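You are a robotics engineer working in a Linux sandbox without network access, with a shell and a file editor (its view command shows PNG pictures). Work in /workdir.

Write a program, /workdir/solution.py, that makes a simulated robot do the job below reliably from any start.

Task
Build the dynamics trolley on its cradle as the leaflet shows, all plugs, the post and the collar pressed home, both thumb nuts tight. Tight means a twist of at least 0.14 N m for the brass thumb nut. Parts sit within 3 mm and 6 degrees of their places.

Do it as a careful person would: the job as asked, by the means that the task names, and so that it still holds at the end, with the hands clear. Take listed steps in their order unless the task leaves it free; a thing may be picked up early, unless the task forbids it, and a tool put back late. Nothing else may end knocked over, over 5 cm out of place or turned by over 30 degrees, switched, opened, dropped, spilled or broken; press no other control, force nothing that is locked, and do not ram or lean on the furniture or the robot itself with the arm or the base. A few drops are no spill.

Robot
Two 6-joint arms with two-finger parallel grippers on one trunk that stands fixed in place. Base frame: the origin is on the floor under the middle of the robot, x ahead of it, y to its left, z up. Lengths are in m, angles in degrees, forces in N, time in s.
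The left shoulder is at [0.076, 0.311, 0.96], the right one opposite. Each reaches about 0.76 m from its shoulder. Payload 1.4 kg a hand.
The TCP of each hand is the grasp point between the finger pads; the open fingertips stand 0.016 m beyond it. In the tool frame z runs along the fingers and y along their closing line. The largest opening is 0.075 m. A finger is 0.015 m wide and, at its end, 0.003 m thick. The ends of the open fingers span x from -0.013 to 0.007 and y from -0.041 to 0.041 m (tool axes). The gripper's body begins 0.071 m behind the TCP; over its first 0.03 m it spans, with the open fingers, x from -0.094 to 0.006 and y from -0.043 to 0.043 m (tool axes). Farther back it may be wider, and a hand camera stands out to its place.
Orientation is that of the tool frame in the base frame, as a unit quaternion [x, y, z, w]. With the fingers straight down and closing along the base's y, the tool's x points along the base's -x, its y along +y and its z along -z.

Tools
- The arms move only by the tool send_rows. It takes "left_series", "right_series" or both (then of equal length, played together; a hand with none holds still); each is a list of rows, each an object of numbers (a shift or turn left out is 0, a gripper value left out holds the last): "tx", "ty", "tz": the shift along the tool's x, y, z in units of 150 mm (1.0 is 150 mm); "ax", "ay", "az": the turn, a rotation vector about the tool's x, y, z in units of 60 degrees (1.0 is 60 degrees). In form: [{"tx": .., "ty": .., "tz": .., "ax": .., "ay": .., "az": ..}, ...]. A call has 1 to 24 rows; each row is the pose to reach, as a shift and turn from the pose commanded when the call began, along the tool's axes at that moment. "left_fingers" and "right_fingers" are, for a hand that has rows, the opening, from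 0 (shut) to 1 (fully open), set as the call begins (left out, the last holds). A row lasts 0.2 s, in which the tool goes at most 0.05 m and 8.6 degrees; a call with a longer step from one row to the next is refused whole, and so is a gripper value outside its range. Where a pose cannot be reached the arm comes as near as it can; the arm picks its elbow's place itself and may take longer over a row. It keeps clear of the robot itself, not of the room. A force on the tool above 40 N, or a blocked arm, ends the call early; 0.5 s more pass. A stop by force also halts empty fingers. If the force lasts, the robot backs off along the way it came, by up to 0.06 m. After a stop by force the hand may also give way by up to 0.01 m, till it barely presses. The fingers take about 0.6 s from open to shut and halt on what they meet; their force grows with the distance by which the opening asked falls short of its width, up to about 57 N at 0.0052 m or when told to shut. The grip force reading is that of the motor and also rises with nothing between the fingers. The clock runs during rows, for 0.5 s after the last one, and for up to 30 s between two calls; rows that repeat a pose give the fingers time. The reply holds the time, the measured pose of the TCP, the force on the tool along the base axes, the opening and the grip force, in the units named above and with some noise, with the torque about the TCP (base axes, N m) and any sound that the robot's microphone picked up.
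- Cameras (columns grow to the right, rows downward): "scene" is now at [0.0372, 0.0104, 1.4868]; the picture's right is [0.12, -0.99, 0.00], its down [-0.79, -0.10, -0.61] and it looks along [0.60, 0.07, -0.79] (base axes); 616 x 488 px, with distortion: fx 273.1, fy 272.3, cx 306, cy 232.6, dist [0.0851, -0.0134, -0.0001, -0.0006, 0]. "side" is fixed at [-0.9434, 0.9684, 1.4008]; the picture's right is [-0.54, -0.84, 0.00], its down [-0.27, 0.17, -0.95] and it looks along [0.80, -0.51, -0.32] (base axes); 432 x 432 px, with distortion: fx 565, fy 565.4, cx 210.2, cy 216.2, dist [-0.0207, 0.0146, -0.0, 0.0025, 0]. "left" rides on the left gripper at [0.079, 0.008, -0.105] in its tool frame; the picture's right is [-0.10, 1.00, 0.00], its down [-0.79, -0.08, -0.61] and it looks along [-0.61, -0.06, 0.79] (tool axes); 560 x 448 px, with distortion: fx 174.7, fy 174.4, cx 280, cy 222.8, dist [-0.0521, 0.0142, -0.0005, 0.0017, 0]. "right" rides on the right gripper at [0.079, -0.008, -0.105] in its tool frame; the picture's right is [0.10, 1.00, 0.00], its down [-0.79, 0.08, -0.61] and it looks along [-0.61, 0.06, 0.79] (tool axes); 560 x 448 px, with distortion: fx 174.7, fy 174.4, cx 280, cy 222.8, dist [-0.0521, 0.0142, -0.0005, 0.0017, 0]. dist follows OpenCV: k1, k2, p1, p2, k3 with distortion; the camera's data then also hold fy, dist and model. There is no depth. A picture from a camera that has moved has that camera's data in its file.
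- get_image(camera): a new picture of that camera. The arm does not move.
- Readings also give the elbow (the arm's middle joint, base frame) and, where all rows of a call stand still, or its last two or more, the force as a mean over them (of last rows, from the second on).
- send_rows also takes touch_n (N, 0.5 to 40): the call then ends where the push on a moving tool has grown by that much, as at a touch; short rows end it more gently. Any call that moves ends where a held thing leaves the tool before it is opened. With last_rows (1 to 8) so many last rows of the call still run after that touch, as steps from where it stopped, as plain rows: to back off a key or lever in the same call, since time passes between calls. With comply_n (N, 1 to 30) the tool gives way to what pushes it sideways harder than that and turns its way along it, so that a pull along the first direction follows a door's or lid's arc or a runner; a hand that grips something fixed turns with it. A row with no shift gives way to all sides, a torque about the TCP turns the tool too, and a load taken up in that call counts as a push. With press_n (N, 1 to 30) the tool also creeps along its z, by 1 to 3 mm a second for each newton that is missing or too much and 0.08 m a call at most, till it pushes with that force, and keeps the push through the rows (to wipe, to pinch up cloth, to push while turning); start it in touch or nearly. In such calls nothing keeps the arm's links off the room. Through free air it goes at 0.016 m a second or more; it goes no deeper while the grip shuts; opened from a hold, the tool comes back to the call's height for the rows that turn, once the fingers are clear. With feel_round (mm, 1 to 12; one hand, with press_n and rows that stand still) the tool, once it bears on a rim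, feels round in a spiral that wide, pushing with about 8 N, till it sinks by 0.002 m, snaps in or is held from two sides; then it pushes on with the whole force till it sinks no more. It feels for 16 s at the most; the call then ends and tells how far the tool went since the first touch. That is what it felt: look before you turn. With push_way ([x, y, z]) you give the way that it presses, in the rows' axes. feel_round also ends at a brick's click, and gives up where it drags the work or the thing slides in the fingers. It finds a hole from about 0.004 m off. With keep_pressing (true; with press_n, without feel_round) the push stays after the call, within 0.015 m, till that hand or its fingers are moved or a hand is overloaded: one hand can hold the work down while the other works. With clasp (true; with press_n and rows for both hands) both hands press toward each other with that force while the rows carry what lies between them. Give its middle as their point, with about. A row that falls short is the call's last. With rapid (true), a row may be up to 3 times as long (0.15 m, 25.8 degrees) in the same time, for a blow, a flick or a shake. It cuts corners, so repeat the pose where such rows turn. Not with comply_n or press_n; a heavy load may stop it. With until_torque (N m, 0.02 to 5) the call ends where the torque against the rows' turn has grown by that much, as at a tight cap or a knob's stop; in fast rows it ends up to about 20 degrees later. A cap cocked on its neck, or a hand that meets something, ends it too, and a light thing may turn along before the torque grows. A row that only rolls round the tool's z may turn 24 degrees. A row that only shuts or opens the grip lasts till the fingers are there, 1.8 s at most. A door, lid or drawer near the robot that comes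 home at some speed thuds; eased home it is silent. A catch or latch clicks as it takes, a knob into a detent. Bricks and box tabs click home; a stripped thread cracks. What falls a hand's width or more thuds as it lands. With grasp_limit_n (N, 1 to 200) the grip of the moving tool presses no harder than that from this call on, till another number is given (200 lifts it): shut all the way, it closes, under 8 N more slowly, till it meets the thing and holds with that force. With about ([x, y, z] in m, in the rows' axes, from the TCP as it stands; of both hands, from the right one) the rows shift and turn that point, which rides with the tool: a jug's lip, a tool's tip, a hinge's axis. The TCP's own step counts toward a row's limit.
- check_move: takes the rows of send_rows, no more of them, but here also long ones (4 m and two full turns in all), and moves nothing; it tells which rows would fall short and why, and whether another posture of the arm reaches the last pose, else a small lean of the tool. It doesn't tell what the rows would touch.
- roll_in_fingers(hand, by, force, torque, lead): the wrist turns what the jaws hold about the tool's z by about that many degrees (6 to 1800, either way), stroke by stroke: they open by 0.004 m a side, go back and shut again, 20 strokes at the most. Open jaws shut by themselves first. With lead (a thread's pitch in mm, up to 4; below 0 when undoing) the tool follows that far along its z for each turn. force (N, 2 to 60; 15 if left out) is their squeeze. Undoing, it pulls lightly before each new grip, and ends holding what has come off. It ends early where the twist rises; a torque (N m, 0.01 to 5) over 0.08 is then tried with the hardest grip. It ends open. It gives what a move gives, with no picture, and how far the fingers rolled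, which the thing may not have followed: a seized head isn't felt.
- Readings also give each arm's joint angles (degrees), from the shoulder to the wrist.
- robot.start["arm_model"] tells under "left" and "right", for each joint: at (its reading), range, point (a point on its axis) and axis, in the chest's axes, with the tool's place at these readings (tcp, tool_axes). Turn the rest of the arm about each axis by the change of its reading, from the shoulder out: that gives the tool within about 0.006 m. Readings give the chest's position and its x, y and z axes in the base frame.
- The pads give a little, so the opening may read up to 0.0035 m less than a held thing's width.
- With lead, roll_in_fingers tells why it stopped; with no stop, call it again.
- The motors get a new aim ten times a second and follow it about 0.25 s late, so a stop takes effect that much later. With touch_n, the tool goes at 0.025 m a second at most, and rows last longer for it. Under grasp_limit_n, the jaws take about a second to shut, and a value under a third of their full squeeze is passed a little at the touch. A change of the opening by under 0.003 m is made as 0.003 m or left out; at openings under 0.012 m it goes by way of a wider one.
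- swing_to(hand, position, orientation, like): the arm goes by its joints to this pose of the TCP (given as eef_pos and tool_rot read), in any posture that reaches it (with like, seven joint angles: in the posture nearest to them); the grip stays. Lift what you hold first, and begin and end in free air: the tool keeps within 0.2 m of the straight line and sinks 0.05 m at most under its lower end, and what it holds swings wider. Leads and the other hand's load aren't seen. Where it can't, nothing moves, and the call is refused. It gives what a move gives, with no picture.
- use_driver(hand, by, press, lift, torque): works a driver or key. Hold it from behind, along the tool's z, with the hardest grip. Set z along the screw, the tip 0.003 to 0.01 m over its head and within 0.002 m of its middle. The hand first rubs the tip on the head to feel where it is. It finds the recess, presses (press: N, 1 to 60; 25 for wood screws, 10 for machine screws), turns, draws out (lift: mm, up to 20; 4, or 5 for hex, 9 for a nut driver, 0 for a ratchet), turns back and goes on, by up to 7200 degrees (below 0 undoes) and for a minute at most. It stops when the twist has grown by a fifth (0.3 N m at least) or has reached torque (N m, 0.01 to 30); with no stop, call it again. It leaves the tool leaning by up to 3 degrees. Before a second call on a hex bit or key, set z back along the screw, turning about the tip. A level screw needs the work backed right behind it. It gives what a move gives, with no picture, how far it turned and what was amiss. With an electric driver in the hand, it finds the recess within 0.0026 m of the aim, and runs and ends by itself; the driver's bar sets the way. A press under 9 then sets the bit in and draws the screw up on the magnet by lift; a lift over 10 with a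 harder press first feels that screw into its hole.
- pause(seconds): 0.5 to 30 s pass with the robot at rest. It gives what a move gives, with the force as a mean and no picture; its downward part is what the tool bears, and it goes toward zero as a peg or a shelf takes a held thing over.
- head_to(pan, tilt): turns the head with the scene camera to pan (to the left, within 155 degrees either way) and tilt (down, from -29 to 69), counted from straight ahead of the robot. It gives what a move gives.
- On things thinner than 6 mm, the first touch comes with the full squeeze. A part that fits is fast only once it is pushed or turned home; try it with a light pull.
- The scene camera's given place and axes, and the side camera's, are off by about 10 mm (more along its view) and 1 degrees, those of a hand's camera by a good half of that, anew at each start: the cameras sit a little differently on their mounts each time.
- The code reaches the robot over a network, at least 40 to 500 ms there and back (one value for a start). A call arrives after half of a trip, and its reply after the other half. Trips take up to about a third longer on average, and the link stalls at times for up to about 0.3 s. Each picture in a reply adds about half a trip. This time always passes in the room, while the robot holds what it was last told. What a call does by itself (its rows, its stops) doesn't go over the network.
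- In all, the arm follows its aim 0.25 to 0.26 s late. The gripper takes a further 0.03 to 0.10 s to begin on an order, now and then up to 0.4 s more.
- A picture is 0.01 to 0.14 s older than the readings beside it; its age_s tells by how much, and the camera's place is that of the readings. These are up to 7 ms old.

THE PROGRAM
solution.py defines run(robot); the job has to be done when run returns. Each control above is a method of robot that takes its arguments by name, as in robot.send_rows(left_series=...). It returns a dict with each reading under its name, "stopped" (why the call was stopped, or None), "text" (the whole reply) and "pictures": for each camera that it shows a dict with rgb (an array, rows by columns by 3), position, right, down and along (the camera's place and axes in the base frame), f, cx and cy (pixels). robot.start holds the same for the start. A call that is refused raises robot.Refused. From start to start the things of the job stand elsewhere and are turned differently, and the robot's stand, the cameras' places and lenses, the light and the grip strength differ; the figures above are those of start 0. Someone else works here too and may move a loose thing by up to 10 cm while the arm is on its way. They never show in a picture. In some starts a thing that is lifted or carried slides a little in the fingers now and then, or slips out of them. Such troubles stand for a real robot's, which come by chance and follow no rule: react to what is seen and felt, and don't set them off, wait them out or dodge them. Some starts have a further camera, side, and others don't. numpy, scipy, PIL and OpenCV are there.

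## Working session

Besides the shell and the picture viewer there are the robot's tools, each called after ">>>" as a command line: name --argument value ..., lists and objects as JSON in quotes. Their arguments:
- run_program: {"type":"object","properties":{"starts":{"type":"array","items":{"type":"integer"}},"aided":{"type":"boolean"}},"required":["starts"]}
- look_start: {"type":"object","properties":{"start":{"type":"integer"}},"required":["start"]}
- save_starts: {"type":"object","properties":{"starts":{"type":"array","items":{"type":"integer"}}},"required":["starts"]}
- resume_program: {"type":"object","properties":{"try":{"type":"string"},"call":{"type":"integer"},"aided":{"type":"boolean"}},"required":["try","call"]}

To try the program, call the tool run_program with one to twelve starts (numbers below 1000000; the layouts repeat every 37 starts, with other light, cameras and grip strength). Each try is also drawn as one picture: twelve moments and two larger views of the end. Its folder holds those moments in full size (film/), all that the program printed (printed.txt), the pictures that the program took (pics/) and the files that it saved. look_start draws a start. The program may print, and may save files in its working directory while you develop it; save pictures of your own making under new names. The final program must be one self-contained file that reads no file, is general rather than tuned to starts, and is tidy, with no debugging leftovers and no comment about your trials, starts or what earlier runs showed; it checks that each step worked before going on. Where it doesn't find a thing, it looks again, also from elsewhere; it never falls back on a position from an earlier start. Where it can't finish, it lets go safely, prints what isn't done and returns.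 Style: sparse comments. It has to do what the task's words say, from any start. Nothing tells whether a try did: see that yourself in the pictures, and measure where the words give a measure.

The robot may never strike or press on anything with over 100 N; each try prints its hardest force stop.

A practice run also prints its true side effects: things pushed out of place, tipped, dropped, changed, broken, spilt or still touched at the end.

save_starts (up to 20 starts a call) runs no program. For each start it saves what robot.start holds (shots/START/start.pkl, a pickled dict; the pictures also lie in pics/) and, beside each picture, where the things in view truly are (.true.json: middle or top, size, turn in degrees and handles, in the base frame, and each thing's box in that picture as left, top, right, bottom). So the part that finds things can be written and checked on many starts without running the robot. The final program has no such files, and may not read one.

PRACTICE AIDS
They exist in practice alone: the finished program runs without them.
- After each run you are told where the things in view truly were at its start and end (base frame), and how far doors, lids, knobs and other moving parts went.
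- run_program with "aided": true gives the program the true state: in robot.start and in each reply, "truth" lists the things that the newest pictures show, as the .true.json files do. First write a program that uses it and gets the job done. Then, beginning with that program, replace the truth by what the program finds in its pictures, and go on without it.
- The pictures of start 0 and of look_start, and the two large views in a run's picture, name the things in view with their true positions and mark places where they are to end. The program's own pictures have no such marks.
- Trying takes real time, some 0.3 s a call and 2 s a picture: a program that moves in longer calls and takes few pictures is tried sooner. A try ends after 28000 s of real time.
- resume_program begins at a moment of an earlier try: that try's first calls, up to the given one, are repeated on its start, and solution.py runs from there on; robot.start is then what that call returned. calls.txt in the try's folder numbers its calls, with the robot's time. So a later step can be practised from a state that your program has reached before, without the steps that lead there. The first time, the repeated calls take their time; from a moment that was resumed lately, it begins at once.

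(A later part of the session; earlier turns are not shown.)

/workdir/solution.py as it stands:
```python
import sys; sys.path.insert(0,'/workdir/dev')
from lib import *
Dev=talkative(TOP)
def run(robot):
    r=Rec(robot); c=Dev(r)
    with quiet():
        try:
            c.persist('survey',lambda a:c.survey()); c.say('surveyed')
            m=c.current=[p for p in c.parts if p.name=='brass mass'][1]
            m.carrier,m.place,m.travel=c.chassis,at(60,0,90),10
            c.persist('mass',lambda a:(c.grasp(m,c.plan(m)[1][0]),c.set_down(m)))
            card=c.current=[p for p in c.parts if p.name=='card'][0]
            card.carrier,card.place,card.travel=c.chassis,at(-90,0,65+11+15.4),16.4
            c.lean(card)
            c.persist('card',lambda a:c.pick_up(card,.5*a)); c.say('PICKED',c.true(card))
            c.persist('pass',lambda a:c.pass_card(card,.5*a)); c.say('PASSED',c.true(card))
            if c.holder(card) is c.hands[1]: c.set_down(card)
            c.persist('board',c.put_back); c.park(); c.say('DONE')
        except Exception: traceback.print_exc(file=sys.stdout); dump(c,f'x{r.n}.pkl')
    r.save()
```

```bash
cd /workdir && wc -l src/*.py && cat src/h_find.py
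```

```text
   217 src/a_geom.py
   180 src/b_models.py
   142 src/c_view.py
    71 src/d_chain.py
   176 src/e_belief.py
   137 src/f_hand.py
   262 src/g_cell.py
   322 src/h_find.py
   194 src/i_plan.py
   568 src/j_build.py
    91 src/k_turn.py
   158 src/l_run.py
  2518 total
class Finder(Cell):
    """Finds the cradle, the boards and the parts."""

    HEAD_POSES = ((0, 52), (20, 48), (-20, 48), (0, 62))

    def __init__(self, robot):
        super().__init__(robot)
        self.kinds, self.parts, self.boards = make_kinds(), [], []
        self.cradle = self.add('cradle', cradle_shape(), self.table, np.eye(4))
        self.chassis = self.add('chassis', chassis_shape(), self.cradle, np.eye(4), (0.6, 0.6, 0.2), (0.1, 0.1, 0.5))
        for extras, places in BOARDS:
            board = self.add('board', Shape(BOARD, *extras), self.table, np.eye(4))
            self.boards.append(board)
            for name, place in places:
                kind = self.kinds[name]
                part = self.add(name, kind.shape, board, place, (0.6, 0.6, 0.3), (0.4, 0.4, 0.5))
                part.kind, part.seated, part.snapped, part.turned = kind, False, False, 0
                self.parts.append(part)
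        self.knob = self.add('stand', self.kinds['stand'].shape, self.boards[1], at(0, -25, 22))
        self.knob.kind = self.kinds['stand']

    def add(self, name, shape, parent, local, shift=0, degrees=0):
        body = Body(self.belief, name, shape, parent, local, np.zeros(6))
        body.loosen(spread(shift, degrees))
        body.found = True
        self.things.append(body)
        return body

    def family(self, body):
        return [body] + [member for child in self.things if child.parent is body for member in self.family(child)]

    def park(self):
        for hand in self.hands:
            if np.abs(hand.q - hand.home).max() > 0.1:
                self.travel(hand, hand.home)

    def overview(self, pan, tilt):
        self.call(self.robot.head_to, pan=pan, tilt=tilt)
        picture = self.take_picture(None)
        self.head.put(None, picture.stated, np.zeros(6))
        self.head.loosen(spread((8, 8, 15), 1.0), picture.stated)
        return picture

    def top_view(self, picture, camera, height):
        """Points in a level plane over the table, and their tones as under a neutral light."""
        grid = np.stack(np.meshgrid(np.arange(170, 900, 3.0), np.arange(-800, 800, 3.0), TABLE + height, indexing='ij'), -1)[:, :, 0]
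        local = apply(inv(camera.pose), grid)
        uv = picture.project(local)
        tones, seen = lookup(picture.tones(0.7), uv), picture.inside(uv) & (local[..., 2] > 0)
        middle = seen & (np.abs(grid[..., 0] - 520) < 220) & (np.abs(grid[..., 1]) < 650)
        tones = tones - np.median(tones[middle], 0) + tone(1.07 * np.array(GREY))
        return grid, np.where(seen[..., None], tones, 9)

    @staticmethod
    def spots(grid, likeness, size, count):
        """The middles of the best patches of about that size."""
        score = cv2.GaussianBlur(likeness.astype(np.float32), (0, 0), size / 10)
        for _ in range(count):
            k = np.unravel_index(score.argmax(), score.shape)
            if score[k] > 0.08:
                yield grid[k]
            score[norm(grid - grid[k]) < size] = 0

    def guess(self, picture, camera, body, poses, reach, blur):
        """Tries the body at each pose with level shifts within reach; returns the best scores and shifted poses."""
        bodies, scores, shifted = self.bodies(), np.zeros(len(poses)), list(poses)
        wanted = [bodies.index(b) for b in self.family(body)]
        for n, pose in enumerate(poses):
            body.local = inv(body.parent.pose) @ pose
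            outline = Outline(picture, camera.pose, [(b.shape, b.pose) for b in bodies], wanted, 2.0)
            if len(outline.uv) >= 10:
                pick = self.belief.random.permutation(len(outline.uv))[:160]
                slope = outline.slope[pick, :, :2]
                line = np.linspace(-reach, reach, min(int(reach * np.median(norm(slope)) / blur) * 2 + 3, 31))
                shifts = np.array(list(itertools.product(line, line)))
                uv = outline.uv[pick] + np.einsum('nij,kj->kni', slope, shifts)
                score = (outline.match(uv, blur, 1.2 * blur + 0.5, pick) - 0.15).sum(1) / np.sqrt(len(pick))
                scores[n], shifted[n] = score.max(), at(*shifts[score.argmax()]) @ pose
        body.local = inv(body.parent.pose) @ shifted[scores.argmax()]
        return scores, shifted

    def viewpoints(self, hand, point, distance, aside=-0.3):
        """Tool poses from which the hand's camera sees the point clear of the fingers, the sight lines, and their lengths."""
        heading = np.degrees(np.arctan2(*(point - hand.chain.points[0])[1::-1]))
        yaws = np.array([at(*point) @ turn(EZ, heading + a) for a in range(-100, 101, 20)])
        pitches = np.array([turn(EY, 180 - a) for a in range(-15, 106, 15)])
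        rolls = np.array([turn(EZ, a) for a in range(-120, 121, 30)])
        backs = np.array([at(*-hand.mount[:3, 3] - k * distance * unit(np.array([aside, 0, 1]))) for k in (1, 1.2, 1.45, 1.75, 2.1)])
        tools = (yaws[:, None, None, None] @ pitches[:, None, None] @ rolls[:, None] @ backs).reshape(-1, 4, 4)
        tools = tools[hand.room(tools) > 8]
        if len(tools):
            tools = tools[self.gaps(tools, hand_points(hand.name, hand.opening, False), 25) >= 25]
        sights = point - (tools @ hand.mount)[:, :3, 3]
        return tools, unit(sights), norm(sights)

    def view(self, hand, point, distance, choice=0):
        """Takes the camera to a viewpoint; each choice looks from another side."""
        tools, sights, lengths = self.viewpoints(hand, point, distance)
        costs = 50 * (lengths / distance + sights[:, 2]) + 0.15 * np.degrees(np.abs(hand.joints(tools) - hand.home)[:, 3:]).sum(1)
        for _ in range(choice if len(tools) else 0):
            costs += 100 * (sights @ sights[costs.argmin()] > 0.83)
        for T in tools[np.argsort(costs)]:
            if self.clearance(hand, [hand.joints(T)], 20)[0] >= 20:
                self.travel(hand, T)
                return True
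        return False

    def nearest_hands(self, point):
        return sorted(self.hands, key=lambda hand: norm(hand.chain.points[0] - point))

    def on_table(self):
        return [b for root in [self.cradle] + self.boards + self.parts if root.parent is self.table and root.found for b in self.family(root)]

    def surroundings(self, part):
        root = part
        while root.parent in self.things:
            root = root.parent
        if root is part and part.parent not in self.hands:
            return [b for b in self.on_table() if b is not part and norm(b.pose[:3, 3] - part.pose[:3, 3]) < 300]
        return [b for b in self.family(root) if b is not part]

    def showing(self, part, eyes):
        """How well a part's edges match the last pictures of some hands."""
        bodies, total, count = self.bodies(), 0, 0
        for eye in eyes:
            outline = Outline(eye.picture, eye.camera.pose, [(b.shape, b.pose) for b in bodies], [bodies.index(part)])
            if len(outline.uv):
                share = min(len(outline.uv), 60)
                total, count = total + share * outline.match().mean(), count + share
        return total / (count + 5)

    def locate(self, part, eyes, guesses, frame=None, trust=1):
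        """Fits a part to those pictures from one guess after another, till it shows well.

        A guess is a place and its doubt; trust is put in the first one."""
        before, best = self.belief.save(), (-np.inf, None, None)
        for n, (local, doubt) in enumerate(guesses):
            for order in itertools.permutations(eyes) if n else [eyes]:
                self.belief.restore(before)
                part.local = local
                part.loosen(doubt, frame)
                for eye in order:
                    self.belief.fit(eye.picture, eye.camera, self.bodies(), [part])
                score, jump = self.showing(part, eyes), norm((part.local - local)[:3] @ np.r_[part.shape.centre, 1])
                merit = score - 0.01 * jump - 0.03 * max(jump - 9, 0)
                merit -= 0.16 * trust / len(eyes) + 0.15 * (n > 2) if n else 0.01 * jump
                if merit > best[0]:
                    best = merit, score, self.belief.save()
            if best[0] > (0.63 if n < 2 else 0.2) and (n or trust):
                break
        self.belief.restore(best[2])
        return best[1]

    def find_fixtures(self):
        fixtures = [(self.cradle, BLUE, 45, 150)] + [(board, WOOD, 22, 260) for board in self.boards]
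        for pan, tilt in self.HEAD_POSES:
            picture = self.overview(pan, tilt)
            for body, *_ in fixtures:
                body.local = at(z=-2000)
            for body, colour, height, size in fixtures:
                grid, tones = self.top_view(picture, self.head, height)
                spots = self.spots(grid, likeness(tones, colour), size, 3)
                poses = [at(x, y, TABLE) @ turn(EZ, yaw) for x, y, _ in spots for yaw in range(-138, -40, 6)]
                self.guess(picture, self.head, body, poses, 36, 1.6)
                body.put(self.table, body.local, spread((25, 25, 0.2), (0.05, 0.05, 4)))
            scores = self.belief.see(picture, self.head, self.bodies(), self.on_table())
            if all(scores.get(body, 0) > 0.45 for body, *_ in fixtures):
                self.table.shape, self.room.shape = room_shapes(*self.cradle.pose[:2, 3])
                return scores
        raise Trouble('the cradle and the boards were not found')

    def look_over(self, hand, fixture):
        for choice in range(3):
            self.view(hand, fixture.middle, 270, choice)
            scores = self.look(hand, *self.family(fixture))
            if scores.get(fixture, 0) > 0.45:
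                return scores
        raise Trouble(f'the {hand.name} camera does not show the {fixture.name}')

    def survey(self):
        for hand in self.hands:
            self.swing(hand, hand.q)
        for hand in self.hands:
            self.travel(hand, hand.home)
        seen = self.find_fixtures()
        for hand, board in zip(self.hands, sorted(self.boards, key=lambda b: -b.pose[1, 3])):
            for fixture in (board, self.cradle):
                seen.update((body, max(score, seen.get(body, 0))) for body, score in self.look_over(hand, fixture).items())
            self.travel(hand, hand.home)
        for part in self.parts:
            if seen.get(part, 0) < 0.25:
                self.lose(part)
        for board in self.boards:
            board.place = inv(self.cradle.pose) @ board.pose

    def lose(self, part, near=None):
        """Takes a part out of the known scene; near is where to look for it first."""
        if part.found:
            part.near = part.pose[:3, 3] if near is None else near
        part.put(self.table, at(z=-2000), np.zeros(6))
        part.found = False

    def strange(self, picture, camera, colour):
        """Where on the table a small patch of a colour shows that nothing known explains."""
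        grid, tones = self.top_view(picture, camera, 18)
        eye = camera.pose[:3, 3]
        colours = cast(eye, unit(grid - eye).reshape(-1, 3), [(b.shape, b.pose) for b in self.bodies()])[2].reshape(grid.shape)
        known = tone(cv2.GaussianBlur(np.abs(colours).astype(np.float32), (0, 0), 1))
        way = tone(np.array(colour)) - known
        share = np.clip(((tones - known) * way).sum(-1) / ((way ** 2).sum(-1) + 0.03), 0, 1.3)
        like = np.minimum(share, 1) * np.exp(-0.5 * (norm(tones - known - share[..., None] * way) / 0.2) ** 2)
        over_table = self.table.shape.distance(apply(inv(self.table.pose), grid), 30) < 19
        like = (like * (colours[..., 0] >= 0) * over_table).astype(np.float32)
        return grid, np.maximum(like - cv2.medianBlur((like * 255).astype(np.uint8), 25) / 255, 0)

    def floors(self, spot):
        """The places on the table, or on what stands there, over which the head would see a small thing at that spot."""
        sight = self.head.pose[:3, 3] - spot
        line = spot + np.arange(0, 80, 4.0)[:, None] * sight / sight[2]
        columns = line[:, None] - np.arange(0, 22.0)[:, None] * EZ
        solid = self.gaps(np.eye(4), columns[:, :, None], 1) < 0.5
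        found = [np.r_[spot[:2], self.table.pose[2, 3]]] if not solid[0, :15].any() else []
        for column, hits in zip(columns, solid):
            floor = column[hits.argmax()]
            if hits.argmax() > 4 and all(abs(floor[2] - other[2]) > 5 for other in found):
                found.append(floor)
        return np.array(found[:3] or [spot])

    def inspect(self, part, spot):
        """Looks at a spot from two sides to see if and how the part lies there."""
        hand, floors, kind = self.nearest_hands(spot)[0], self.floors(spot), part.kind
        poses = [at(*floor) @ turn(EZ, yaw) @ rest for floor in floors for rest in resting_poses(kind)
                 for yaw in range(0, 10 if kind.round and abs(rest[2, 2]) > 0.9 else 360, 10)]
        total, views = 0, []
        for choice in range(2):
            self.lose(part)
            if not self.view(hand, apply(poses[0], kind.shape.centre) if choice else floors.mean(0) + 10 * EZ, 170, choice):
                return False
            self.look(hand, *self.on_table())
            views.append((hand.picture, hand.camera.pose))
            scores, poses = self.guess(hand.picture, hand.camera, part, poses, 5 if choice else 22, 1.0 if choice else 1.6)
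            order = np.argsort(-(total + scores))[:50]
            total, poses = (total + scores)[order], [poses[k] for k in order]
        part.put(self.table, inv(self.table.pose) @ poses[0], spread((2, 2, 0.8), (1.5, 1.5, 5)))
        part.found = self.belief.see(hand.picture, hand.camera, self.bodies(), [part]).get(part, 0) > max(kind.shows + 0.2, 0.3)
        if part.found:
            self.mind_pins(part, views)
        else:
            self.lose(part)
        return part.found

    def mind_pins(self, part, views):
        """A plug that lies on its side looks the same both ways round but for its shiny pins, which show as faint streaks."""
        if part.name not in ('keeper', 'tow eye', 'buffer') or abs(part.pose[2, 2]) > 0.3:
            return
        shafts = (part.shape.centres[-4::2, None] + np.arange(-4, 2)[:, None] * EZ).reshape(-1, 3)

        def evidence(local):
            pose, total = part.parent.pose @ local, 0
            points, scene = apply(pose, shafts), [(part.shape, pose)] + [(b.shape, b.pose) for b in self.things if b is not part]
            for picture, camera in views:
                sights = unit(points - camera[:3, 3])
                body, solid, _ = cast(camera[:3, 3], sights, scene)
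                lines = points[:, None] + unit(np.cross(sights, pose[:3, 2]))[:, None] * np.arange(-5, 6)[:, None]
                tones = lookup(picture.tones(0.5), picture.project(apply(inv(camera), lines)))[..., 0]
                streaks = np.abs(tones - np.linspace(tones[:, 0], tones[:, -1], 11, axis=1))[:, 2:-2].max(1)
                total += (np.minimum(streaks, 0.35) - 0.11) @ ((body == 0) & (solid >= len(part.shape.solids) - 4))
            return total

        turned = part.local @ at(z=2 * part.shape.centres[0, 2]) @ turn(EX, 180)
        if evidence(turned) > evidence(part.local):
            part.put(part.parent, turned, spread((1, 1, 0.6), (1.5, 1.5, 2)))

    def search(self, part):
        self.lose(part)
        tried = []
        for pan, tilt in self.HEAD_POSES:
            self.park()
            picture = self.overview(pan, tilt)
            self.belief.see(picture, self.head, self.bodies(), self.on_table())
            grid, like = self.strange(picture, self.head, part.kind.colour)
            like *= 0.5 + 0.5 * np.exp(-(norm((grid - part.near)[..., :2]) / 200) ** 4)
            for spot in self.spots(grid, like, 30, 3):
                if all(norm(spot - other) > 15 for other in tried):
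                    tried.append(spot)
                    if self.inspect(part, spot):
                        return self.nearest_hands(spot)[0]
        raise Trouble(f'the {part.name} was not found')

    def refind(self, part):
        """Looks from two sides whether a part is about where it should be, and searches for it if not; returns the hand that looked."""
        if part.found:
            part.loosen(spread((3, 3, 2), 5))
            point = part.middle
            hand, scores, views = self.nearest_hands(point)[0], [], []
            for choice in range(2):
                if self.view(hand, point, 170, choice):
                    scores.append(self.look(hand, *self.surroundings(part), part).get(part, 0))
                    views.append((hand.picture, hand.camera.pose))
            if scores and max(scores) > part.kind.shows + 0.2 and np.mean(scores) > part.kind.shows + 0.08:
                self.mind_pins(part, views)
                return hand
        return self.search(part)


def resting_poses(kind):
    """The ways in which a part can lie on a level surface, with its middle over the origin."""
    hard = [s for s in kind.shape.solids if s.hard]
    middle = np.average([s.corners.mean(0) for s in hard], 0, [s.hull.volume for s in hard])
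    planes = Solid(np.vstack([s.corners for s in hard]), None).planes
    heights = -(planes[:, :3] @ middle + planes[:, 3])
    poses, downs = [], []
    for k in np.argsort(heights):
        down = planes[k, :3]
        stable = (planes[:, :3] @ (middle + heights[k] * down) + planes[:, 3]).max() < 0.01
        if stable and all((kind.same[:, :3, :3] @ other @ down).max() < 0.97 for other in downs):
            downs.append(down)
            T = np.eye(4)
            side = unit(np.cross(down, (0.36, 0.48, 0.8)))
            T[:3, :3] = side, np.cross(side, down), -down
            poses.append(at(z=heights[k]) @ T @ at(*-middle))
    return poses
```

```bash
cd /workdir && cat tmp/t36.py && cat dev/go.py
```

```text
from pl import *
c=world(6,0,Builder)
for k in range(8): seat_it(assign(c,k))
c.head.put(None,at(37,10,1487),np.zeros(6))
for sp in ((608,112,758),(300,0,758),(450,-250,758),(480,190,758),(500,198,758),(540,215,758),(560,50,758),(470,50,758)):
    print(sp,c.floors(np.array(sp,float)).round())
"""python3 dev/go.py FIRST LAST [RUN CALL]: writes a dev solution.py"""
import sys,glob
a,b=sys.argv[1:3]
if len(sys.argv)>3:
    d=glob.glob(f'/workdir/runs/{sys.argv[3]}*')[0]
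    init=f"r=Rec(robot,{sys.argv[4]}); c=load('{d}/s{sys.argv[4]}.pkl',r); refresh(c)"; first='pass'
else: init='r=Rec(robot); c=Dev(r)'; first="c.persist('survey',lambda a:c.survey()); c.say('surveyed'); dump(c,f's{r.n}.pkl')"
open('/workdir/solution.py','w').write(f'''import sys; sys.path.insert(0,'/workdir/dev')
from lib import *
Dev=talkative(TOP)
def run(robot):
    {init}
    with quiet():
        try:
            {first}
            for k in range({a},{b}):
                c.mount(*STEPS[k]); c.say('DONE',k,STEPS[k][0]); dump(c,f's{{r.n}}.pkl')
            c.persist('board',c.put_back); c.park(); c.say('END')
        except Exception: traceback.print_exc(file=sys.stdout); dump(c,f'x{{r.n}}.pkl')
    r.save()
''')
```

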